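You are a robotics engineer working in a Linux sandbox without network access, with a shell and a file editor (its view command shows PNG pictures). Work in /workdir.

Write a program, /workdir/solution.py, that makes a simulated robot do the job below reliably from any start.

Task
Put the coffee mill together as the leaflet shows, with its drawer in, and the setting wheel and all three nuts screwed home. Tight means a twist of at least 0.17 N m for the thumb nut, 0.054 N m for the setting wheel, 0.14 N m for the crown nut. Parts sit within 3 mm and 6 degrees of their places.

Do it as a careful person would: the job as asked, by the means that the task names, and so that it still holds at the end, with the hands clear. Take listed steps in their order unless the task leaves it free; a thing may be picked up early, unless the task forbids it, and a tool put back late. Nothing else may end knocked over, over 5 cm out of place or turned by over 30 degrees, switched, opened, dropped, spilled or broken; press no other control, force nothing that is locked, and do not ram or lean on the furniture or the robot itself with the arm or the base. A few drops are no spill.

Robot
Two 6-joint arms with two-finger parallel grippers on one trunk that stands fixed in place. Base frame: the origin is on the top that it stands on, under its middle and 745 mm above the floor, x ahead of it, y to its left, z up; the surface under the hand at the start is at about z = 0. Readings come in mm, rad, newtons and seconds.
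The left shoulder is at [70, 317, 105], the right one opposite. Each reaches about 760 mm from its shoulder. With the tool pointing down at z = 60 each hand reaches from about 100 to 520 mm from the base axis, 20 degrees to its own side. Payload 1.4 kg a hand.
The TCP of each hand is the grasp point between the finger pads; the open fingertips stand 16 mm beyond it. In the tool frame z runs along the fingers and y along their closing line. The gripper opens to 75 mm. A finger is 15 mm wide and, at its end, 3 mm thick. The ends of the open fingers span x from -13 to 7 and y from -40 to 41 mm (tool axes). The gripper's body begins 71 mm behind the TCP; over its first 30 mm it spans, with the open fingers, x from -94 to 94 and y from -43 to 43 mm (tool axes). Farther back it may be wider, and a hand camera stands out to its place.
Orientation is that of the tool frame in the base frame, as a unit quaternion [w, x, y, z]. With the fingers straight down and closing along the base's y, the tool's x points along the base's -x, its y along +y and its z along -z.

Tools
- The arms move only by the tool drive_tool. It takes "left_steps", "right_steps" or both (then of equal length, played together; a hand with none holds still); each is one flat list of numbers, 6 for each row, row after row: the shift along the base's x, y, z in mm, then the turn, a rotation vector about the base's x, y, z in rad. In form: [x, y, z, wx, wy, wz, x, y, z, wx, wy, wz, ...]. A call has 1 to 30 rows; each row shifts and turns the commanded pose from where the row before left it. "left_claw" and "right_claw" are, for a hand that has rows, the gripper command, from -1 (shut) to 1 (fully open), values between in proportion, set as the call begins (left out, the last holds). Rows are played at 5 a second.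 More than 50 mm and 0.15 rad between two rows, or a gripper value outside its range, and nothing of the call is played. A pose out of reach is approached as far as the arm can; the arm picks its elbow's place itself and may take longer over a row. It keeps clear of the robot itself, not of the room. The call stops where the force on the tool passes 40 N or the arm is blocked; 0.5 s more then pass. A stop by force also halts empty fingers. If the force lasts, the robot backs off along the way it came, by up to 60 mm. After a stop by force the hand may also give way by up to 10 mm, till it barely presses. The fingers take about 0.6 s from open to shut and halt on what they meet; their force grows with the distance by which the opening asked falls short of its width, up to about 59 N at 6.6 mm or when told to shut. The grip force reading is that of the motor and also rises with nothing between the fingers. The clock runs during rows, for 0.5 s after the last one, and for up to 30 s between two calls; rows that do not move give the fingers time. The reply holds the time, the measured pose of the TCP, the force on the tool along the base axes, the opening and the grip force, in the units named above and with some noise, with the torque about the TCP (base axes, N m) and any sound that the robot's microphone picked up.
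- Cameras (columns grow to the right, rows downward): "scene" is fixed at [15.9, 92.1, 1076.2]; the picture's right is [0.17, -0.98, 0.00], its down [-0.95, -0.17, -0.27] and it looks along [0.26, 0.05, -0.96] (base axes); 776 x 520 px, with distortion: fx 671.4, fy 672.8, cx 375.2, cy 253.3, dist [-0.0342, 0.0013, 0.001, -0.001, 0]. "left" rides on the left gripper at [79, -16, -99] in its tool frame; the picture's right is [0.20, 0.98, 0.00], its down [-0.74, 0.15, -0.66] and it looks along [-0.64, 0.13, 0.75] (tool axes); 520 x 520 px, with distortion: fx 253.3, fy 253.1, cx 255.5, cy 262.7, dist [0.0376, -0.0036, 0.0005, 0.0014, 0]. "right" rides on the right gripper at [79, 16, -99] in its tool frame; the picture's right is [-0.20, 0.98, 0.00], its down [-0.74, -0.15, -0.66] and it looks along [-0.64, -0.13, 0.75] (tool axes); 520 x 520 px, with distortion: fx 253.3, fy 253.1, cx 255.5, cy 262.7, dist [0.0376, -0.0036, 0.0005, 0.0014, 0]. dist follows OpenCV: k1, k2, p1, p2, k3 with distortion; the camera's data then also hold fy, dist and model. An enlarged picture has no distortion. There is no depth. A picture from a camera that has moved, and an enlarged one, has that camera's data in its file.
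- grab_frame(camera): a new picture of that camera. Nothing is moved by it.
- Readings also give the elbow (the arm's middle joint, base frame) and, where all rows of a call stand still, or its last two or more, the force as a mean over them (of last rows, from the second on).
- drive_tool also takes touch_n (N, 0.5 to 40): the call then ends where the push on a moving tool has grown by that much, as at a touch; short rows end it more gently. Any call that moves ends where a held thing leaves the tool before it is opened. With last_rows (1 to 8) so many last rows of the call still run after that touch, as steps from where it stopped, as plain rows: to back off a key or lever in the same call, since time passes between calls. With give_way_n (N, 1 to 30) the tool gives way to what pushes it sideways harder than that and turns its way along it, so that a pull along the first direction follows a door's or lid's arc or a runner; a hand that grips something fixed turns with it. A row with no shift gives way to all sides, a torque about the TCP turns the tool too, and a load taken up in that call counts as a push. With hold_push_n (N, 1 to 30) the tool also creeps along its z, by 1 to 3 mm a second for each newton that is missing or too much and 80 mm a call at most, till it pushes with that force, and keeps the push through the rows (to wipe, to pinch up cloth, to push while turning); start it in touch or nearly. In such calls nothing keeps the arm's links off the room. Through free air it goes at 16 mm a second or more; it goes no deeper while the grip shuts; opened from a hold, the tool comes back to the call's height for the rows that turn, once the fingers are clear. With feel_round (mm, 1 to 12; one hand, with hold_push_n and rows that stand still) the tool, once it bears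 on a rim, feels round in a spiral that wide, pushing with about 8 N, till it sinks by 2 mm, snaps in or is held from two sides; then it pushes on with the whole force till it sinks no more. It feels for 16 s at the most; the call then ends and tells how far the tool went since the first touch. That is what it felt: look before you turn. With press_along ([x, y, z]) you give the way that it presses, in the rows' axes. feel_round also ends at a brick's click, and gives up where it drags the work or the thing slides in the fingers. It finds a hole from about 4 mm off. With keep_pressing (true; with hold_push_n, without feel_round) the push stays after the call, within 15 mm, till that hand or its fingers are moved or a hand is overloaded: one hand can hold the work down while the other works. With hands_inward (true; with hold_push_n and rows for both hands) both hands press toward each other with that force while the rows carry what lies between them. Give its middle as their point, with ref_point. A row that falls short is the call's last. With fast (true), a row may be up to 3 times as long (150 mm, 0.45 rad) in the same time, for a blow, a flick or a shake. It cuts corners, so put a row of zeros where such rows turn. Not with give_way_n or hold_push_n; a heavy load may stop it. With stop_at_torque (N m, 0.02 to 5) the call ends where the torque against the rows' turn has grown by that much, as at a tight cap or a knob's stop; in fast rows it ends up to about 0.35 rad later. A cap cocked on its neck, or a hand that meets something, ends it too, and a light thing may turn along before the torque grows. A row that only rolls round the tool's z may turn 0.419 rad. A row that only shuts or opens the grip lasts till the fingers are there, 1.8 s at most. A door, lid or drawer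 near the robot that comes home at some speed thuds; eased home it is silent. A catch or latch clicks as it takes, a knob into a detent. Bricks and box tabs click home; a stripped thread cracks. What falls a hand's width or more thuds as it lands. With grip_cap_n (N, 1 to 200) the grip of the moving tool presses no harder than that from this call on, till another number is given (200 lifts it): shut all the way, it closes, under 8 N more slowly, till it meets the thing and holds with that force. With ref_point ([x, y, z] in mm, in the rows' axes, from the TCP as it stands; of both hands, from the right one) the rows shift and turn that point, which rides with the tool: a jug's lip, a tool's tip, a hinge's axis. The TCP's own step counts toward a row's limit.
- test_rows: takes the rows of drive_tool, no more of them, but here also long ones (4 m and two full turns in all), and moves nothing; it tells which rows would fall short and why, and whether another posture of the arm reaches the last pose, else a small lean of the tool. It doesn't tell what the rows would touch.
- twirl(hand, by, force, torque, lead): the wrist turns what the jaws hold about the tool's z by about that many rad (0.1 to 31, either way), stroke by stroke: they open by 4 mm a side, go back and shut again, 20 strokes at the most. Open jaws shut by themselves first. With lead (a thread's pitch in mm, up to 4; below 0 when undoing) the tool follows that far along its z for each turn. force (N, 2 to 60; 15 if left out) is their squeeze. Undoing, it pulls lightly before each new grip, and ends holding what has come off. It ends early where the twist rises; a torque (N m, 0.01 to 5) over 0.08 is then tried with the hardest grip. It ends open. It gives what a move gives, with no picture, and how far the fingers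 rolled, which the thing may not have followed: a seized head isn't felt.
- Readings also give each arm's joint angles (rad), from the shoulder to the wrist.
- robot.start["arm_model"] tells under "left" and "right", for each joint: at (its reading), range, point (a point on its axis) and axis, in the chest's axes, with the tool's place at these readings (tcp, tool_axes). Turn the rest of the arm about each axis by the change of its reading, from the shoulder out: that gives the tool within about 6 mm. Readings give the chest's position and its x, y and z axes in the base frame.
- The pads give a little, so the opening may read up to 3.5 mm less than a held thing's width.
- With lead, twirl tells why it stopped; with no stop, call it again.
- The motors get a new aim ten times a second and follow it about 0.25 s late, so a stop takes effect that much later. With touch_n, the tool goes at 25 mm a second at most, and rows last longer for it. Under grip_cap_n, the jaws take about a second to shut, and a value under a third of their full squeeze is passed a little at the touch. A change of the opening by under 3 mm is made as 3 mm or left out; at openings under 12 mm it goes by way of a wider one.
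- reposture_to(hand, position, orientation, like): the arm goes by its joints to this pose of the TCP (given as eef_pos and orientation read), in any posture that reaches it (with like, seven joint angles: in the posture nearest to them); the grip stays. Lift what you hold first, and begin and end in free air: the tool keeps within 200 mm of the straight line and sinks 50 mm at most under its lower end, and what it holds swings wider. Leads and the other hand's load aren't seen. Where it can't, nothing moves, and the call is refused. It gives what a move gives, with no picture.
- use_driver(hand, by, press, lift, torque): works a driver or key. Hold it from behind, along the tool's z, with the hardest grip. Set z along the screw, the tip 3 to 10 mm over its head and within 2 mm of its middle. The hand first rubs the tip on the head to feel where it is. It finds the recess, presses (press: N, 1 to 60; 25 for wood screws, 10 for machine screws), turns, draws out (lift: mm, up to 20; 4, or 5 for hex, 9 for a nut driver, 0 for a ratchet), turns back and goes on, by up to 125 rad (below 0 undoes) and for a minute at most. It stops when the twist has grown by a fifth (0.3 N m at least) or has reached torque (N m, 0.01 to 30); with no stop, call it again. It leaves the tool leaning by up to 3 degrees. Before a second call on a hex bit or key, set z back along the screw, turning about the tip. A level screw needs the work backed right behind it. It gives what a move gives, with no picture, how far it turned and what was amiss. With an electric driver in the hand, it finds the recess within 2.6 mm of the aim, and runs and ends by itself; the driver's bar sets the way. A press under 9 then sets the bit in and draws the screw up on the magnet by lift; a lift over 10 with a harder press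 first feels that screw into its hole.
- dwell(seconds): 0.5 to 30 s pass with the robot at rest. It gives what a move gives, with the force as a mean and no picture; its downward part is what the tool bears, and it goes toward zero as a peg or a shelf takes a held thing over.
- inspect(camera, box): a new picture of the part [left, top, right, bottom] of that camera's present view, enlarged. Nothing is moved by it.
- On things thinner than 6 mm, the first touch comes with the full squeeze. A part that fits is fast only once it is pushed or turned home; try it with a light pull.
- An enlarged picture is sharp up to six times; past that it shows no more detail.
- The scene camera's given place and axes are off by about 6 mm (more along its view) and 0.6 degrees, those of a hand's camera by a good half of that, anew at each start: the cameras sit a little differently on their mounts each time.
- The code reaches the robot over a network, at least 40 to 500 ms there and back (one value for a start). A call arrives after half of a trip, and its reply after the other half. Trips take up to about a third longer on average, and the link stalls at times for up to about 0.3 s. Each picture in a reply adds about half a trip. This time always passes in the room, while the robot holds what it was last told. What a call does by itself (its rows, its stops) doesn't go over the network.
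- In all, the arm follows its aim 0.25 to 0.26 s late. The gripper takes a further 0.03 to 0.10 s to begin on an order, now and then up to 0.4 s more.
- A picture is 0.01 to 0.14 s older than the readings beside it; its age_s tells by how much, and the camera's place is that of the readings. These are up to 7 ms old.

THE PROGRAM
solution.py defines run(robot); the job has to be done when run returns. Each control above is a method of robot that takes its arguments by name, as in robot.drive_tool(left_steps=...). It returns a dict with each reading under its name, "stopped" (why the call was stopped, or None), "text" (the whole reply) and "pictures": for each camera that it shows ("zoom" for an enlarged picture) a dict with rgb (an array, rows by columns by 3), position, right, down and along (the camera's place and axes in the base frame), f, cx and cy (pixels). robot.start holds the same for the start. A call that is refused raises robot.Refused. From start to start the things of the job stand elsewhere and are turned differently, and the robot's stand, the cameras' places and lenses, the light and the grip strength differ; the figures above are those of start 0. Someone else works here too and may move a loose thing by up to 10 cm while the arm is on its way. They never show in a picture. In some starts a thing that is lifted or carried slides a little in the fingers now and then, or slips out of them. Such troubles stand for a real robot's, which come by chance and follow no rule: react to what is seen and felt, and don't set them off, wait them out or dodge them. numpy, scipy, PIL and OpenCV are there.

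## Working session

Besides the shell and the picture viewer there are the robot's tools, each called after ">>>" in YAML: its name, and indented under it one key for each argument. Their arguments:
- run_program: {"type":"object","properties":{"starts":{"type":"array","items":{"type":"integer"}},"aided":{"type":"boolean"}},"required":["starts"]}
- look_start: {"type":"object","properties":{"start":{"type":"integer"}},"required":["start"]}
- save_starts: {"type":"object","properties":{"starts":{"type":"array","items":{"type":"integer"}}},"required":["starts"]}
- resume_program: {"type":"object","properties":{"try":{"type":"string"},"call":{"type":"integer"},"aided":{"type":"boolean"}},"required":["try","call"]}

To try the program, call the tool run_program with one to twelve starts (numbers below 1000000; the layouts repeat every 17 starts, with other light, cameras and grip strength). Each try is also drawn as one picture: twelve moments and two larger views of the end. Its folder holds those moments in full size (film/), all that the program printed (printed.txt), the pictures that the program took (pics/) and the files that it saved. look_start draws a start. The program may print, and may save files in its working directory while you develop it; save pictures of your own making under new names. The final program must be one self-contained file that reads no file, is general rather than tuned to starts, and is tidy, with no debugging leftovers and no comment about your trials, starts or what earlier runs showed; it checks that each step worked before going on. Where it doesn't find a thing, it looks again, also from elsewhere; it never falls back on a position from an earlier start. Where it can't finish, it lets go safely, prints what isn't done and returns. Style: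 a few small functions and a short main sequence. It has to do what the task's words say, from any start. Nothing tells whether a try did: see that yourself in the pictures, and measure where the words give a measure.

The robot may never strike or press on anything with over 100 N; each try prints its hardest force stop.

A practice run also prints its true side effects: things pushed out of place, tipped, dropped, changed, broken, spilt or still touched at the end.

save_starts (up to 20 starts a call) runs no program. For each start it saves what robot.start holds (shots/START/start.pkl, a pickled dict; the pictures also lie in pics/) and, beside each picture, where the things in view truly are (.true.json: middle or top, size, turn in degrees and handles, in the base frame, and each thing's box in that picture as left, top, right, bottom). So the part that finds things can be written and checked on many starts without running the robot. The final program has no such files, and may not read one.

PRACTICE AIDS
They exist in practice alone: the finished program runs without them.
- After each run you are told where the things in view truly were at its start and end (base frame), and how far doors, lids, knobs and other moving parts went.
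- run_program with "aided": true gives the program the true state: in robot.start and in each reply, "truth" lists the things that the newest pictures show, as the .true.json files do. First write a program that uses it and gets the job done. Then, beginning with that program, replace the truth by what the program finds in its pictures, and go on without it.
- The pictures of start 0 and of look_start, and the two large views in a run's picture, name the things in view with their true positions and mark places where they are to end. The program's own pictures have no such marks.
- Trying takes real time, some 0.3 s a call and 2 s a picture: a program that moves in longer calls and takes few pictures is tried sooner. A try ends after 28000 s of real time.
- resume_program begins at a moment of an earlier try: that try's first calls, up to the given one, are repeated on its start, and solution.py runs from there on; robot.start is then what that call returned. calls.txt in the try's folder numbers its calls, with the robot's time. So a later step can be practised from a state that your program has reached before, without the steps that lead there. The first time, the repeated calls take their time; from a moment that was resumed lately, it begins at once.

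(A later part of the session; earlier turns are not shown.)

```bash
cd /workdir && cat src/c_vision.py src/e_calibration.py
```

```text
# ---------------------------------------------------------------- fitting models to pictures

class View:
    """An undistorted picture, with the pose of its camera."""

    def __init__(self, picture, pose):
        self.rgb, self.pose = picture["rgb"], pose
        self.f, self.centre = picture["f"], np.array([picture["cx"], picture["cy"]])
        self.size = np.array(self.rgb.shape[1::-1])
        self.smooth = cv2.GaussianBlur(np.log(self.rgb.astype(np.float32) + 30), (0, 0), 0.9)
        self.maps = {}

    def pixels(self, points):
        local = apply(inv(self.pose), points)
        return self.f * local[..., :2] / np.maximum(local[..., 2:], 1e-3) + self.centre

    def holds(self, pixels, margin=3):
        return ((pixels > margin) & (pixels < self.size - 1 - margin)).all(-1)

    def on_plane(self, pixels, z):
        rays = np.insert((pixels - self.centre) / self.f, 2, 1, axis=-1) @ self.pose[:3, :3].T
        return self.pose[:3, 3] + rays * (z - self.pose[2, 3]) / rays[..., 2:]

    def hidden(self, points, meshes):
        """Which of the points lie behind a face of the meshes."""
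        eye = self.pose[:3, 3]
        rays = (points - eye) * (1 - 0.7 / norm(points - eye))[:, None]
        hidden = np.zeros(len(points), bool)
        pixels = self.pixels(points)
        for mesh in meshes:
            corners = self.pixels(mesh.points)
            near = np.flatnonzero(~hidden & (pixels >= corners.min(0)).all(1) & (pixels <= corners.max(0)).all(1))
            if not len(near):
                continue
            depth = ((mesh.points[mesh.quads[:, 0]] - eye) * mesh.normals).sum(1)
            quads = mesh.points[mesh.quads[depth < 0]] - eye
            sides = np.cross(quads, np.roll(quads, -1, 1))
            behind = rays[near] @ mesh.normals[depth < 0].T < depth[depth < 0]
            for k in range(4):
                behind &= rays[near] @ sides[:, k].T <= 1e-6
            hidden[near] = behind.any(1)
        return hidden

    def contour(self, mesh, others=(), spacing=5):
        """Points along the visible edges of a mesh, and the edges' directions."""
        eye = self.pose[:3, 3]
        front = ((mesh.points[mesh.quads[:, 0]] - eye) * mesh.normals).sum(1) < 0
        left, right = front[mesh.edges[:, 2]], front[mesh.edges[:, 3]]
        edges = mesh.edges[(left != right) | (mesh.sharp & left)]
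        start, run = mesh.points[edges[:, 0]], mesh.points[edges[:, 1]] - mesh.points[edges[:, 0]]
        middle = start + run / 2 - eye
        lengths = self.f * norm(np.cross(run, middle)) / norm(middle) ** 2 / spacing
        ends = np.cumsum(lengths)
        marks = np.arange(0.5, min(ends[-1], 9000))
        edge = np.searchsorted(ends, marks)
        points = start[edge] + run[edge] * (1 - (ends[edge] - marks) / lengths[edge])[:, None]
        keep = self.holds(self.pixels(points))
        keep[keep] = ~self.hidden(points[keep], [mesh, *others])
        return points[keep], (run[edge] / norm(run[edge])[:, None])[keep]

    def normals(self, points, directions):
        along = self.pixels(points + 0.05 * directions) - self.pixels(points)
        return along[..., ::-1] * [-1, 1] / (norm(along)[..., None] + 1e-12)

    def edges_across(self, pixels, normals, reach):
        """Offsets and strengths (0 to 1) of the clearest edges along each normal."""
        steps = np.arange(-reach - 2, reach + 3)
        lines = pixels[:, None] + steps[:, None] * normals[:, None]
        profile = sum(cv2.remap(self.smooth, (lines + side * normals[:, None, ::-1] * [1, -1]).astype(np.float32),
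                                None, cv2.INTER_LINEAR, borderMode=cv2.BORDER_REPLICATE) for side in (-2, 0, 2)) / 3
        slope = norm(profile[:, 2:] - profile[:, :-2])
        before, here, after = slope[:, :-2], slope[:, 1:-1], slope[:, 2:]
        offsets = steps[2:-2] + 0.5 * (after - before) / np.maximum(2 * here - before - after, 1e-6)
        peaks = np.where((here >= before) & (here > after), here, 0)
        best = np.argsort(-peaks, 1)[:, :4]
        peaks = np.take_along_axis(peaks, best, 1)
        strength = peaks ** 2 / (peaks ** 2 + 0.06 ** 2) * np.sqrt(peaks / (peaks[:, :1] + 1e-9))
        return np.clip(np.take_along_axis(offsets, best, 1), -reach - 1, reach + 1), strength

    def edge_maps(self, blur):
        """For eight directions, how near each pixel is to an edge of that direction, less what clutter would give."""
        if blur not in self.maps:
            image = cv2.GaussianBlur(self.smooth, (0, 0), 0.8)
            dx, dy = (cv2.Sobel(image, cv2.CV_32F, *order) for order in ((1, 0), (0, 1)))
            channel = np.argmax(dx * dx + dy * dy, 2)[..., None]
            dx, dy = (np.take_along_axis(d, channel, 2)[..., 0] for d in (dx, dy))
            edges = cv2.Canny((dx * 1000).astype(np.int16), (dy * 1000).astype(np.int16), 70, 150, L2gradient=True) > 0
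            angle = np.degrees(np.arctan2(dy, dx))
            maps = []
            for k in range(8):
                off = ~(edges & (abs(wrap(angle - 22.5 * k, 180)) < 22))
                near = np.exp(-0.5 * (np.minimum(cv2.distanceTransform(off.astype(np.uint8), cv2.DIST_L2, 3), 99)
                                      / blur) ** 2)
                maps.append(near - 0.7 * cv2.blur(near, (int(10 * blur), int(10 * blur))))
            self.maps[blur] = np.array(maps)
        return self.maps[blur]

    def match(self, points, directions, shifts, blur):
        """How well a contour lies on the picture's edges when shifted by each of the shifts."""
        normals = self.normals(points, directions)
        bins = np.round(np.degrees(np.arctan2(normals[:, 1], normals[:, 0])) / 22.5).astype(int) % 8
        to_local = self.pose[:3, :3].astype(np.float32)
        local = ((points - self.pose[:3, 3]) @ to_local)[None] + (shifts @ to_local)[:, None]
        pixels = np.rint(self.f * local[..., :2] / np.maximum(local[..., 2:], 1) + self.centre).astype(int)
        u, v = np.moveaxis(np.clip(pixels, 0, self.size - 1), -1, 0)
        return (self.edge_maps(blur)[bins, v, u] * self.holds(pixels)).sum(1)


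def edge_terms(view, mesh, others, reach):
    """Contour points, how their pixel offsets depend on their shifts, and the edges near them."""
    points, directions = view.contour(mesh, others)
    if not len(points):
        return points, points, np.zeros((0, 4)), np.zeros((0, 4))
    pixels, normals = view.pixels(points), view.normals(points, directions)
    depth = apply(inv(view.pose), points)[:, 2:]
    pull = np.c_[normals * view.f, -(normals * (pixels - view.centre)).sum(1)] / depth @ view.pose[:3, :3].T
    return points, pull, *view.edges_across(pixels, normals, reach)


def settle_edges(slopes, offsets, strengths, stiffness, rest, widths):
    """The step that brings the contour points onto edges, held by a spring toward the step `rest`."""
    step = np.zeros(slopes.shape[1])
    for width in widths:
        misses = offsets - (slopes @ step)[:, None]
        weights = strengths * np.exp(-0.5 * (misses / width) ** 2)
        weights /= (weights.sum(1, keepdims=True) + 0.15) * 8 * width ** 2
        firmness = slopes.T @ (slopes * weights.sum(1)[:, None]) + stiffness
        step = np.linalg.solve(firmness, slopes.T @ (weights * offsets).sum(1) + stiffness @ rest)
    support = (strengths * (abs(offsets - (slopes @ step)[:, None]) < 1.6)).max(1)
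    return step, support, firmness


class Guess:
    """A mesh at a pose that may be off by `slack` along and about the axes (mm, degrees).

    A fit refines the pose and sets `support`, the share of the visible contour that lies on edges, `seen`, the number
    of contour points, and `firmness`, the inverse of the pose's covariance.
    """

    def __init__(self, mesh, pose, slack, axes=np.eye(3)):
        self.mesh, self.pose, self.first = mesh, pose, pose
        turned = np.kron(np.eye(2), axes)
        self.stiffness = turned @ np.diag(1 / np.r_[slack[:3], np.radians(slack[3:])] ** 2) @ turned.T
        self.support, self.seen, self.firmness = 0.0, 0, self.stiffness


def fit(views, guesses, others=(), reaches=(12, 5, 3)):
    """Fits meshes to the edges in pictures, and returns the first. Further views move a little to agree with the first."""
    eyes = [Guess(None, view.pose, [1e-3] * 6 if view is views[0] else [2, 2, 2, 0.3, 0.3, 0.3]) for view in views]
    unknowns = guesses + eyes
    for reach in reaches:
        placed, terms = [guess.mesh.moved(guess.pose) for guess in guesses], []
        for eye, view in enumerate(views, len(guesses)):
            for index, mesh in enumerate(placed):
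                points, pull, *edges = edge_terms(view, mesh, [*others, *placed[:index], *placed[index + 1:]], reach)
                slopes = np.zeros((len(points), len(unknowns), 6))
                for column, sign in ((index, 1), (eye, -1)):
                    slopes[:, column] = sign * np.c_[pull, np.cross(points - unknowns[column].pose[:3, 3], pull)]
                terms.append((np.full(len(points), index), slopes.reshape(len(points), 6 * len(unknowns)), *edges))
        owners, *terms = map(np.concatenate, zip(*terms))
        step, support, firmness = settle_edges(
            *terms, block_diag(*[guess.stiffness for guess in unknowns]),
            np.concatenate([gap(guess.pose, guess.first) for guess in unknowns]),
            np.geomspace(reach / 2, max(reach / 6, 0.8), 8))
        for index, guess in enumerate(unknowns):
            own = slice(6 * index, 6 * index + 6)
            guess.pose, guess.firmness, guess.seen = nudge(guess.pose, step[own]), firmness[own, own], sum(owners == index)
            guess.support = support[owners == index].sum() / max(guess.seen, 15)
        for view, eye in zip(views, eyes):
            view.pose = eye.pose
    return guesses[0]


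def slide(view, mesh, pose, reach, others=(), axes=None, yaws=(0,)):
    """Shifts a mesh by up to `reach`, across the view or along two axes, and turns it, to where its contour fits best."""
    pixel = norm(pose[:3, 3] - view.pose[:3, 3]) / view.f
    stride = max(2, reach / pixel / 40)
    steps = np.arange(-reach, reach, stride * pixel)
    shifts = np.stack(np.meshgrid(steps, steps), -1).reshape(-1, 2) @ (view.pose if axes is None else axes)[:3, :2].T
    best = (0, pose)
    for yaw in yaws:
        points, directions = view.contour(mesh.moved(pose @ at(yaw=yaw)), others, spacing=9)
        if len(points) >= 8:
            scores = view.match(points, directions, shifts, 3 if stride < 4 else 5) / np.sqrt(len(points))
            best = max(best, (scores.max(), at(*shifts[scores.argmax()]) @ pose @ at(yaw=yaw)), key=lambda pair: pair[0])
    return best[1]


# ---------------------------------------------------------------- calibration

# How far off the given figures may be: an arm's joints, its base and its camera; the fixed camera; a landmark.
ARM_DOUBT = [0.03, 0.02, 0.02, 0.04, 0.04, 0.05] + [8, 8, 5, 0.015, 0.02, 1e-4] + [3, 3, 5, 0.006, 0.006, 0.006]
SCENE_DOUBT = [1e-4] * 12 + [6, 6, 10, 0.012, 0.012, 0.012]
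LANDMARK_DOUBT = [30, 30, 0.2]


class Calibration:
    """Finds the errors of the arms and cameras from sightings of things that stand on the table."""

    def __init__(self, cameras, landmarks):
        self.cameras, self.landmarks = cameras, landmarks
        self.doubt = np.concatenate([ARM_DOUBT if camera.arm else SCENE_DOUBT for camera in cameras]
                                    + [LANDMARK_DOUBT] * len(landmarks))
        self.sightings = []

    def add(self, camera, view, landmark, found):
        """Takes in a fit; without a landmark it is one of the camera's own fingers."""
        joints = camera.arm.joints() - camera.arm.offsets if camera.arm else None
        self.sightings.append((camera, joints, inv(view.pose) @ found.pose, landmark, found.firmness))
        for _ in range(3):
            self.improve()

    def terms(self, camera, joints, relative, landmark, firmness):
        """A sighting's miss and how it depends on the unknowns, both weighted."""
        carrier = camera.arm.forward(joints + camera.arm.offsets)[0] if camera.arm else np.eye(4)
        eye = carrier @ camera.given @ camera.mount
        seen = eye @ relative
        point, first = seen[:3, 3], 18 * self.cameras.index(camera)
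        slopes = np.zeros((6, len(self.doubt)))
        slopes[:, first + 12:first + 18] = twist_at(eye[:3, :3], eye[:3, 3], point)
        spread = np.linalg.inv(firmness) + np.diag(np.repeat([0.15, 0.001], 3) ** 2)
        if landmark:
            slopes[[0, 1, 5], 18 * len(self.cameras) + 3 * self.landmarks.index(landmark) + np.arange(3)] = -1
        if landmark and camera.arm:
            swing = twist_at(np.eye(3), carrier[:3, 3], point) @ camera.arm.forward(joints + camera.arm.offsets)[1]
            slopes[:, first:first + 12] = np.c_[swing, twist_at(np.eye(3), camera.arm.base[:3, 3], point)]
            spread += swing @ swing.T * np.radians(0.1) ** 2
        weights = np.linalg.inv(np.linalg.cholesky(spread))
        return weights @ gap(seen, landmark.pose if landmark else carrier), weights @ slopes

    def improve(self):
        misses, slopes = map(np.array, zip(*(self.terms(*sighting) for sighting in self.sightings)))
        state = np.zeros(len(self.doubt))
        for row, camera in zip(state[:18 * len(self.cameras)].reshape(-1, 18), self.cameras):
            row[12:] = gap(np.eye(4), camera.mount)
            if camera.arm:
                row[:12] = np.r_[camera.arm.offsets, gap(at(*camera.arm.foot), camera.arm.base)]
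        trust = np.ones(len(misses))
        for _ in range(6):
            trusted = (slopes * trust[:, None, None]).reshape(-1, len(state))
            step = np.linalg.solve(trusted.T @ slopes.reshape(-1, len(state)) + np.diag(self.doubt ** -2),
                                   trusted.T @ misses.ravel() - state / self.doubt ** 2)
            self.misses = norm(misses - slopes @ step)
            trust = 1 / (1 + (self.misses / 4) ** 2)
        for row, camera in zip(step[:18 * len(self.cameras)].reshape(-1, 18), self.cameras):
            camera.mount = camera.mount @ nudge(np.eye(4), row[12:])
            if camera.arm:
                camera.arm.offsets, camera.arm.base = camera.arm.offsets + row[:6], nudge(camera.arm.base, row[6:12])
        for (x, y, yaw), landmark in zip(step[18 * len(self.cameras):].reshape(-1, 3), self.landmarks):
            landmark.pose = nudge(landmark.pose, np.array([x, y, 0, 0, 0, yaw]))
```

```bash
cd /workdir && cat src/d_arm.py dev/harness.py dev/spy.py dev/lib.py
```

```text
# ---------------------------------------------------------------- the robot

JOINTS = [0, 1, 3, 4, 5, 6]
DOWN = (0, 0, -1)
FULL_OPENING = 75
# A joint rests short of its aim by its friction. Backing each joint off by this much and coming back always leaves
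# it short on the same side, so that small corrections are followed.
BACK_OFF = np.radians([1.0, 1.5, 1.5, 1.6, 1.5, 1.5])


class Trouble(Exception):
    """A step didn't work."""


class Link:
    """The robot with its latest readings."""

    def __init__(self, robot):
        self.robot, self.readings = robot, robot.start

    def drive(self, **arguments):
        self.readings = self.robot.drive_tool(**arguments)
        return self.readings["stopped"]


class Arm:
    """An arm's kinematics and moves. Poses and joints are the true ones, as far as `offsets` and `base` tell."""

    def __init__(self, link, side):
        self.link, self.side = link, side
        model, chest = link.readings["arm_model"][side], np.array(link.readings["chest position"])
        self.rest, self.limits, points, axes = (np.array(model[key])[JOINTS] for key in ("at", "range", "point", "axis"))
        self.foot = points[0, :2] + chest[:2]
        lift = chest - [*self.foot, 0]
        self.points, self.axes = points + lift, axes / norm(axes)[:, None]
        self.tool = frame(model["tool_axes"], model["tcp"] + lift)
        self.offsets, self.base = np.zeros(6), at(*self.foot)
        self.aimed = self.joints()

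    def reading(self, name):
        return np.array(self.link.readings[f"{self.side}_{name}"])

    def chain(self, joints, base=None):
        """The tool's pose, the joints' axes and a point on each."""
        pose, axes, points = self.base if base is None else base, [], []
        for axis, point, angle in zip(self.axes, self.points, joints - self.rest):
            axes.append(pose[:3, :3] @ axis)
            points.append(apply(pose, point))
            step = turn(axis * angle)
            step[:3, 3] = point - step[:3, :3] @ point
            pose = pose @ step
        return pose @ self.tool, np.array(axes), np.array(points)

    def forward(self, joints, base=None):
        """The tool's pose and how it moves with each joint."""
        pose, axes, points = self.chain(joints, base)
        return pose, np.vstack([np.cross(axes, pose[:3, 3] - points).T, axes.T])

    def skeleton(self, joints):
        """The centres of balls, about 55 mm in radius, that hold the arm and its hand."""
        pose, _, points = self.chain(joints)
        hand = [(-5, 0, -20), (-44, 0, -80), (-44, 0, -150), (20, 0, -90), (75, 0, -105)]
        return np.vstack([*np.linspace(points[1:3], points[2:4], 5), points[4], apply(pose, hand)])

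    def solve(self, pose, joints=None, margin=0.03):
        """The joints that give a pose and keep a margin from their limits, or None."""
        if joints is None:
            bearing = self.bearing(pose)
            swing, spin = self.axes[0, 2] * np.radians([bearing, wrap(bearing - heading_of(pose))])
            joints = np.array([swing, 0.3, 1.5, 1.2, 1.57, spin])
        weights = np.array([1, 1, 1, 200, 200, 200])
        for _ in range(30):
            reached, slopes = self.forward(joints)
            miss, slopes = gap(reached, pose) * weights, slopes * weights[:, None]
            if abs(miss).max() < 0.02:
                room = np.minimum(joints - self.offsets - self.limits[:, 0], self.limits[:, 1] - joints + self.offsets)
                return joints if room.min() > margin and joints[2] > 0.25 else None
            step = np.linalg.solve(slopes.T @ slopes + 20 * np.eye(6), slopes.T @ miss)
            joints = joints + step * min(1, 0.5 / abs(step).max())
        return None

    def bearing(self, pose):
        return np.degrees(np.arctan2(*(pose[:2, 3] - self.foot)[::-1]))

    def distance(self, pose):
        return norm(pose[:2, 3] - self.foot)

    def spin(self, pose):
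        return abs(wrap(heading_of(pose) - self.bearing(pose)))

    def reaches(self, *poses):
        return all(self.spin(pose) < 95 and 140 < self.distance(pose) < 620 and self.solve(pose, margin=0.06) is not None
                   for pose in poses)

    def joints(self):
        pose = at(*self.reading("eef_pos"))
        pose[:3, :3] = Rotation.from_quat(np.roll(self.reading("orientation"), -1)).as_matrix()
        rough = self.reading("joint angles")[JOINTS]
        reached, slopes = self.forward(rough, at(*self.foot))
        slopes, miss = np.vstack([slopes[:3] / 0.1, np.eye(6) / 0.001]), np.r_[gap(reached, pose)[:3] / 0.1, np.zeros(6)]
        return rough + np.linalg.lstsq(slopes, miss, rcond=None)[0] + self.offsets

    def pose(self):
        return self.forward(self.joints())[0]

    def as_read(self, joints):
        return self.forward(joints - self.offsets, at(*self.foot))[0]

    def opening(self):
        return float(self.reading("grip_width"))

    def follow(self, waypoints, stride=45, fast=False, opening=None, onward=False, **options):
        """Goes through joint waypoints, from where it is or onward from its last aim. Returns why it was stopped, or None."""
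        joints = self.aimed if onward else self.joints()
        poses, most = [self.as_read(joints)], 0.42 if fast else 0.14
        for waypoint in waypoints:
            for count in range(1, 200):
                leg = [self.as_read(between) for between in np.linspace(joints, waypoint, count + 1)]
                rows = np.array([gap(*pair) for pair in zip(leg, leg[1:])])
                if norm(rows[:, :3]).max() <= stride and norm(rows[:, 3:]).max() <= most:
                    break
            poses, joints = poses + leg[1:], waypoint
        rows = np.array([gap(*pair) for pair in zip(poses, poses[1:])])
        if opening is not None:
            options[f"{self.side}_claw"] = float(np.clip(2 * opening / FULL_OPENING - 1, -1, 1))
        if fast:
            options["fast"] = True
        for first in range(0, len(rows), 30):
            if stopped := self.link.drive(**{f"{self.side}_steps": rows[first:first + 30].ravel().tolist()}, **options):
                self.aimed = self.joints()
                return stopped
        self.aimed = joints
        return None

    def path(self, *poses):
        """The joint waypoints of poses that follow on one another."""
        waypoints = [self.joints()]
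        for pose in poses:
            waypoints.append(self.solve(pose, waypoints[-1], margin=-0.02))
            if waypoints[-1] is None:
                raise Trouble(f"the {self.side} hand doesn't reach")
        return waypoints[1:]

    def backed_off(self, joints, way=DOWN):
        """Waypoints that come onto the joints as they would when the tool goes a way."""
        rates = np.linalg.solve(self.forward(joints)[1], np.r_[way, 0, 0, 0])
        back = np.clip(joints + np.where(rates > 3e-4, -1, 1) * BACK_OFF, *(self.limits.T + self.offsets))
        return [back, back, joints]

    def aim(self, pose, way=DOWN, tolerance=1.0, tip=np.eye(4)):
        """Comes onto a pose, again and again, till a tip in the tool's frame is right to a tolerance across a way."""
        for gain in (1, 0.7, 0.5, 0.4, 0.4, 0.4, 0.4, 0.4):
            start = self.pose()
            self.follow(self.backed_off(self.path(nudge(start, gain * gap(start, pose)))[0], way))
            miss = gap(pose @ tip, self.pose() @ tip)[:3]
            if norm(np.cross(miss, way)) < tolerance and abs(miss @ way) < 3:
                break

    def glide(self, pose, **options):
        """Goes straight to a pose."""
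        start = self.pose()
        step = gap(start, pose)
        count = int(max(norm(step[:3]) / 20, norm(step[3:]) / 0.14)) + 1
        return self.follow(self.path(*[nudge(start, step * (k + 1) / count) for k in range(count)]), **options)

    def shift(self, x=0, y=0, z=0, **options):
        return self.glide(at(x, y, z) @ self.pose(), **options)

    def raised(self, joints, lift):
        """The joints for the tool lifted by so much; it leans and draws in where it has to."""
        pose = self.forward(joints)[0]
        outward = at(yaw=self.bearing(pose))[:3, :3]
        for lean in range(0, 45, 3):
            inward = min(lean / 30, 1) * (np.clip(self.distance(pose), 150, 440) - self.distance(pose))
            lifted = nudge(pose, np.r_[outward @ [inward, 0, lift], outward @ [0, np.radians(-lean), 0]])
            if (found := self.solve(lifted, joints, margin=0.05)) is not None:
                return found
        return joints

    def rise(self, lift):
        self.follow([self.raised(self.joints(), height) for height in np.linspace(0, lift, int(lift / 25) + 2)[1:]])

    def route(self, pose, relief, load=np.zeros((0, 3)), way=DOWN):
        """The waypoints to a pose, as low as the things in the way allow; load holds the points of a held part."""
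        start, end = self.joints(), self.solve(pose, margin=0.0)
        if end is None:
            raise Trouble(f"the {self.side} hand doesn't reach")
        steps = np.linspace(start, end, int(abs((end - start) * [14, 10, 10, 6, 6, 5]).max()) + 2)
        outline, poses = np.vstack([hand_points(self.opening()), load]), [self.forward(joints)[0] for joints in steps]
        heights = np.array([pose[2, 3] + max(relief.depth(apply(pose, outline)) + 25, 0) for pose in poses])
        for order in (heights, heights[::-1]):
            order[1:] = np.maximum(order[1:], order[:-1])
        waypoints = [self.raised(joints, height - pose[2, 3]) for joints, pose, height in zip(steps, poses, heights)]
        return waypoints + self.backed_off(end, way)

    def travel(self, waypoints, **options):
        stopped = self.follow(waypoints, **options)
        if stopped or norm(gap(self.pose(), self.forward(self.aimed)[0])[:3]) > 35:
            raise Trouble(f"the {self.side} hand was stopped: {stopped or 'it fell short'}")

    def grip(self, opening, **options):
        self.follow([self.joints()], opening=opening, **options)
        return self.opening()

    def meshes(self):
        pose = self.pose()
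        return [fingers(self.opening()).moved(pose), PALM.moved(pose)]


class Camera:
    """A camera on an arm, or a fixed one. `mount` corrects its given pose."""

    def __init__(self, link, name, arm=None):
        self.link, self.name, self.arm = link, name, arm
        self.picture = link.readings["pictures"][name]
        self.given = inv(self.carrier()) @ self.pose_of(self.picture)
        self.mount = np.eye(4)

    @staticmethod
    def pose_of(picture):
        return frame([picture[axis] for axis in ("right", "down", "along")], picture["position"])

    def carrier(self):
        return self.arm.pose() if self.arm else np.eye(4)

    def pose(self):
        return self.carrier() @ self.given @ self.mount

    def look(self, points=None, margin=10, least=0):
        """An enlarged picture of the points and so many mm round them, or of the whole view."""
        size = np.array(self.picture["rgb"].shape[1::-1])
        middle, half = size / 2, size / 2
        if points is not None:
            local = apply(inv(self.pose()), points)
            local[:, 2] = np.maximum(local[:, 2], 20)
            pixels = self.picture["f"] * local[:, :2] / local[:, 2:] + [self.picture["cx"], self.picture["cy"]]
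            low, high = np.clip([pixels.min(0), pixels.max(0)], 0, size)
            scale = self.picture["f"] / local[:, 2].mean()
            needed = np.maximum((high - low) / 2 + margin * scale, least / 2 * scale)
            half = half * np.clip((needed / half).max(), 1 / 6, 1)
            middle = np.clip((low + high) / 2, half, size - half)
        return self.enlarge(middle, half)

    def enlarge(self, middle, half):
        picture = self.link.robot.inspect(camera=self.name, box=[*map(float, middle - half), *map(float, middle + half)])
        return View(picture["pictures"]["zoom"], self.pose())
from lib import *
import lib
from spy import Spy
S={}
def say(*a): S['spy'].say(*a)
def note(*a):
    with open('fits.txt','a') as f: print(f"[{S['spy'].n}]",*a,file=f)
_fit=lib.fit
def logged_fit(views,guesses,others=(),*a,**k):
    v0=[v.pose for v in views]
    r=_fit(views,guesses,others,*a,**k)
    who=sys._getframe(1).f_code.co_name; who=sys._getframe(2).f_code.co_name if who[0]=='<' else who
    if True:
        t=''
        for g in guesses:
            kind=[n for n,m in MESHES.items() if m is g.mesh]
            t+=f" {kind[0] if kind else '-'} {g.support:.2f}/{g.seen} "+(show(g.pose) if len(guesses)==1 else '')+str(g6(gap(g.first,g.pose)).round(1))
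        (note if who in S.get('quiet',()) else say)('  fit',who,[v.n for v in views],t,*([g6(gap(p,v.pose))[3:].round(1) for p,v in zip(v0,views)] if len(views)>1 else []))
        for v in views:
            v.overlay=draw(v,[g.mesh.moved(g.pose) for g in guesses],others,getattr(v,'overlay',None),col=(0,255,255) if r.support>.5 else (0,0,255),spacing=8)
            cv2.imwrite(f'my/{v.n:04d}_fit.jpg',v.overlay)
    return r
lib.fit=logged_fit; fit=logged_fit
_look=Camera.enlarge
def look(self,*a,**k):
    v=_look(self,*a,**k); v.n=S['spy'].n; pickle.dump(v.pose,open(f'my/{v.n:04d}.pose','wb')); return v
Camera.enlarge=look
NAMES={'box':'mill box','drawer':'grounds drawer','seat':'burr seat','ring':'burr ring','spindle':'burr spindle','hopper':'bean hopper','pillar':'brass pillar','bridge':'bearing bridge','nut':'thumb nut','washer':'thrust washer','wheel':'setting wheel','crank':'mill crank','crown':'crown nut'}
def true_pose(t,kind):
    p=MESHES[kind].points; c=(p.min(0)+p.max(0))/2
    if kind=='spindle': c[2]-=5
    return at(*t['centre'],t['yaw'])@at(*-c)
def from_truth(w,T):
    used=[]
    for p in [w.box]+w.parts:
        for t in T:
            if t['name']==NAMES[p.kind] and not any(t is u for u in used): used.append(t); p.pose=true_pose(t,p.kind); break
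    w.box.pose[2,3]=0
    P={p.kind:p.pose for p in w.parts}
    w.boards[0].pose=P['ring']@at(-4,-75,0); w.boards[1].pose=P['wheel']@at(-30,35,0)
    for b in w.boards: b.pose[2,3]=0
def truth_of(kind):
    return [(t['centre'],t['yaw'],t.get('tilt'),t['foot_top_z']) for t in S['spy'].truth if t['name']==NAMES[kind]]
def start(robot):
    S['spy']=Spy(robot); return S['spy']
def save(w,tag,loud=True):
    r,w.link.robot=w.link.robot,None
    pickle.dump((w,S['spy'].n+S.get('base',0)),open(f'state_{tag}.pkl','wb')); w.link.robot=r; (say if loud else note)('saved',tag,'call',S['spy'].n+S.get('base',0))
def restore(robot,run,tag):
    spy=start(robot); w,S['base']=pickle.load(open(glob.glob(f'/workdir/runs/{run}*')[0]+f'/state_{tag}.pkl','rb')); w.link.robot=spy
    if 'left_eef_pos' in robot.start: w.link.readings=robot.start
    else: spy.last=w.link.readings
    for p,q in zip(w.parts+[w.box]+w.boards,parts_in_order()+[Part('box','box')]+[Part('board','board')]*2): p.__dict__.update({k:v for k,v in q.__dict__.items() if k not in('pose','place','mate')})
    w.crank=w.parts[-2]
    return w

_cmp=Workshop.compare
def cmp(self,*a,**k):
    r=_cmp(self,*a,**k); m=a[1].mate; note('    seen',f"({r[0,3]:.2f},{r[1,3]:.2f},{r[2,3]:.1f}) yaw {yaw_of(r):.1f} tilt {tilt_of(r):.1f}",*([m.place[:3,3]] if m else [])); return r
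Workshop.compare=cmp

def rel_truth(kind):
    T=S['spy'].truth; b=[t for t in T if t['name']=='mill box']
    if not b: return None
    B=true_pose(b[0],'box'); B[2,3]=0
    return [(apply(inv(B),true_pose(t,kind)[:3,3]).round(1).tolist(),wrap(t['yaw']-b[0]['yaw']),t.get('tilt'),t['foot_top_z']) for t in T if t['name']==NAMES[kind]]
def begin(robot):
    spy=start(robot); w=Workshop(spy)
    from_truth(w,spy.truth) if len(spy.truth)>=16 else None
    for a in w.arms:
        side=np.sign(a.foot[1]); a.travel(a.route(pointing(*(a.foot + [20, side * 250]), 170, side * 85, 20),Relief([TRUNK,block(200,500,-600,700,0,120)],20)),opening=75)
    spy.grab_frame(camera='scene'); from_truth(w,spy.truth); old=[b.pose.copy() for b in w.boards]
    w.calibrate()
    for p in w.parts:
        i=p.kind not in ('drawer','seat','ring','spindle','pillar'); p.pose=w.boards[i].pose@inv(old[i])@p.pose
    for a,c in w.cameras.items(): say(a.side,np.degrees(a.offsets),g6(gap(at(*a.foot),a.base)),g6(gap(np.eye(4),c.mount)))
    say(w.calibration.misses,[show(l.pose) for l in w.calibration.landmarks])
    return w

import time,traceback
def wrapm(name,after):
    f=getattr(Workshop,name)
    def g(self,*a,**k):
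        r=f(self,*a,**k); after(self,r,*a,**k); return r
    setattr(Workshop,name,g)
def all_truth():
    T=S['spy'].truth; S['spy'].grab_frame(camera='scene'); return S['spy'].truth
def truth_survey(w):
    spy=S['spy']
    for a in w.arms:
        side=np.sign(a.foot[1]); a.travel(a.route(at(*a.foot,0,side*95)@pointing(240,0,175,0,20),Relief([TRUNK,block(150,500,-600,700,0,120)],20)),opening=75)
    v=w.scene.look(); say('overview',v.n); w.fixtures.append(w.find_leaflet(v)); say('leaflet',w.fixtures[-1].points[4:8,:2].round().tolist())
    T=spy.truth; w.tiles(w.scene); say(len(T),'things')
    from_truth(w,T); old=[b.pose.copy() for b in w.boards]
    w.calibrate()
    for p in w.parts:
        i=p.kind not in ('drawer','seat','ring','spindle','pillar'); p.pose=w.boards[i].pose@inv(old[i])@p.pose
    note(w.calibration.misses); say('cal',len(w.calibration.misses),w.calibration.misses.max().round(1),show(w.box.pose),show(w.boards[0].pose@inv(old[0]))); save(w,'cal')
def truth_find(w,p):
    v=w.scene.look(); T=S['spy'].truth; w.tiles(w.scene)
    c=[t for t in T if t['name']==NAMES[p.kind]]; say('find',p.name,v.n,[(t['centre'],t['yaw'],t['tilt'],t['foot_top_z']) for t in c])
    if p is not w.box: c=[t for t in c if t['foot_top_z'][0]<40 and t['tilt']<10]
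    if not c: raise SystemExit
    ref=p.pose if p.pose is not None else w.box.pose
    t=min(c,key=lambda t:norm(np.array(t['centre'])-ref[:3,3])); p.pose=true_pose(t,p.kind)
    if p is w.box: p.pose[2,3]=0
def instrument(truth=True):
    S['quiet']=('fit_mill','sight','check_hold','calibrate','follow_crank','find','verify','best_fit')
    if truth: Workshop.survey=truth_survey; Workshop.find=truth_find
    wrapm('slide_box',lambda w,r,stand,arm,hold: say('  box',arm.side,show(stand),show(w.box.pose)))
    wrapm('take',lambda w,r,arm,p,hold,**k: say('  took',arm.side,arm.opening(),'r',round(arm.distance(arm.pose())),'spin',round(arm.spin(arm.pose())),'hold',g6(gap(hold,w.hold)).round(0)))
    wrapm('tighten',lambda w,r,arm,p: say('  tighten',r,round(p.place[2,3],1)))
    wrapm('line_up_crank',lambda w,r,arm,p: say('  crank',round(yaw_of(w.crank.place),1),rel_truth('crank')))
    ex=Workshop.examine
    def examine(w,arm,p):
        r=ex(w,arm,p); (say if sys._getframe(1).f_code.co_name=='attach' else note)('  sits',r if r is None else g6(r).round(1),[t[:3] for t in rel_truth(p.kind) or []]); return r
    Workshop.examine=examine
    att=Workshop.attach
    def attach(w,p):
        say('==',p.name,f'cpu {time.process_time():.0f}'); S['spy'].current=NAMES[p.kind]
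        try: att(w,p)
        except Trouble as t:
            say('TROUBLE',t,[f.name for f in traceback.extract_tb(t.__traceback__)[2:] if f.name!='g'],truth_of(p.kind)); raise
        save(w,p.name.replace(' ','_'),False)
    Workshop.attach=attach
import json,time,os,pickle,cv2,numpy as np
class Spy:
    def __init__(s,robot):
        s._r=robot; s.start=robot.start; s.n=0; s.f=open('log.jsonl','w'); s.last=robot.start; s.truth=robot.start.get('truth'); s.Refused=robot.Refused; s.log=open('out.txt','w')
        s.known={}; s.current=None
        os.makedirs('my',exist_ok=True)
    def say(s,*a):
        print(f"[{s.n} t={s.last['time']:.0f}]",*a,file=s.log); s.log.flush()
    def watch(s):
        for name in {t['name'] for t in s.truth}:
            now=[t for t in s.truth if t['name']==name]; old=s.known.setdefault(name,[])
            for t in now:
                c=np.array(t['centre']); d=[np.linalg.norm(c-o) for o in old]
                if len(old)<(2 if name in('thumb nut','brass pillar') else 1) and (not d or min(d)>8): old.append(c); continue
                k=int(np.argmin(d))
                if d[k]>8 and name!=s.current and (c[2]<55 and name!='grounds drawer' or name=='mill box'): s.say('   MOVED',name,old[k],c,t.get('yaw'),t.get('tilt'))
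                old[k]=c
    def __getattr__(s,name):
        def call(**k):
            t=time.time(); r=getattr(s._r,name)(**k); s.n+=1
            if 'left_eef_pos' in r: s.last=r
            if r.get('truth'): s.truth=r['truth']; s.watch()
            s.f.write(json.dumps(dict(n=s.n,name=name,args=k,wall=time.time()-t,r={a:b for a,b in r.items() if a not in('pictures',)}),default=lambda o:np.asarray(o).tolist())+'\n'); s.f.flush()
            extra=[l for l in r.get('text','').split('\n') if not l.startswith(('time:','left_','right_','chest','left joints allow','right joints allow')) and 'of its own' not in l and name not in ('grab_frame','inspect')]
            if extra or r.get('stopped'): s.say('   >>',name,r.get('stopped'),'|'.join(extra))
            for c,p in r.get('pictures',{}).items():
                cv2.imwrite(f'my/{s.n:04d}.jpg',p['rgb'][...,::-1],[1,95])
                pickle.dump(dict({a:b for a,b in p.items() if a!='rgb'},camera=k.get('camera'),truth=r.get('truth'),read={a:b for a,b in s.last.items() if a not in('pictures','text','truth')}),open(f'my/{s.n:04d}.pkl','wb'))
            return r
        return call
import glob as _g
for _f in sorted(_g.glob('/workdir/src/*.py')): exec(compile(open(_f).read(),_f,'exec'))
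import pickle,json,glob,sys,os
np.set_printoptions(precision=2,suppress=True,linewidth=200)
def load(run,n):
    d=glob.glob(f'/workdir/runs/{run}*')[0]
    p=pickle.load(open(f'{d}/my/{n:04d}.pkl','rb')); p['rgb']=cv2.imread(f'{d}/my/{n:04d}.jpg')[...,::-1].copy()
    v=View(p,Camera.pose_of(p)); v.p=p; v.name=f'{run[:3]}/{n}'; return v
def draw(v,meshes,others=(),im=None,col=(0,255,255),spacing=5):
    im=v.rgb[...,::-1].copy() if im is None else im
    for m in meshes:
        P,_=v.contour(m,[o for o in list(meshes)+list(others) if o is not m],spacing)
        for u in v.pixels(P): cv2.circle(im,tuple(int(x) for x in np.rint(u*16)),10,col,-1,cv2.LINE_AA,4)
    return im
def mont(name,g,cols=3):
    H=max(i.shape[0] for i in g); W=max(i.shape[1] for i in g)
    g=[np.pad(i,((0,H-i.shape[0]),(0,W-i.shape[1]),(0,0))) for i in g]
    while len(g)%cols: g.append(np.zeros_like(g[0]))
    cv2.imwrite(f'/workdir/v/{name}.png',np.vstack([np.hstack(g[i:i+cols]) for i in range(0,len(g),cols)]))
def show(T): return f"({T[0,3]:.1f},{T[1,3]:.1f},{T[2,3]:.1f} yaw {yaw_of(T):.1f} tilt {tilt_of(T):.1f})"
def g6(e): return np.r_[e[:3],np.degrees(e[3:])].round(2)
```

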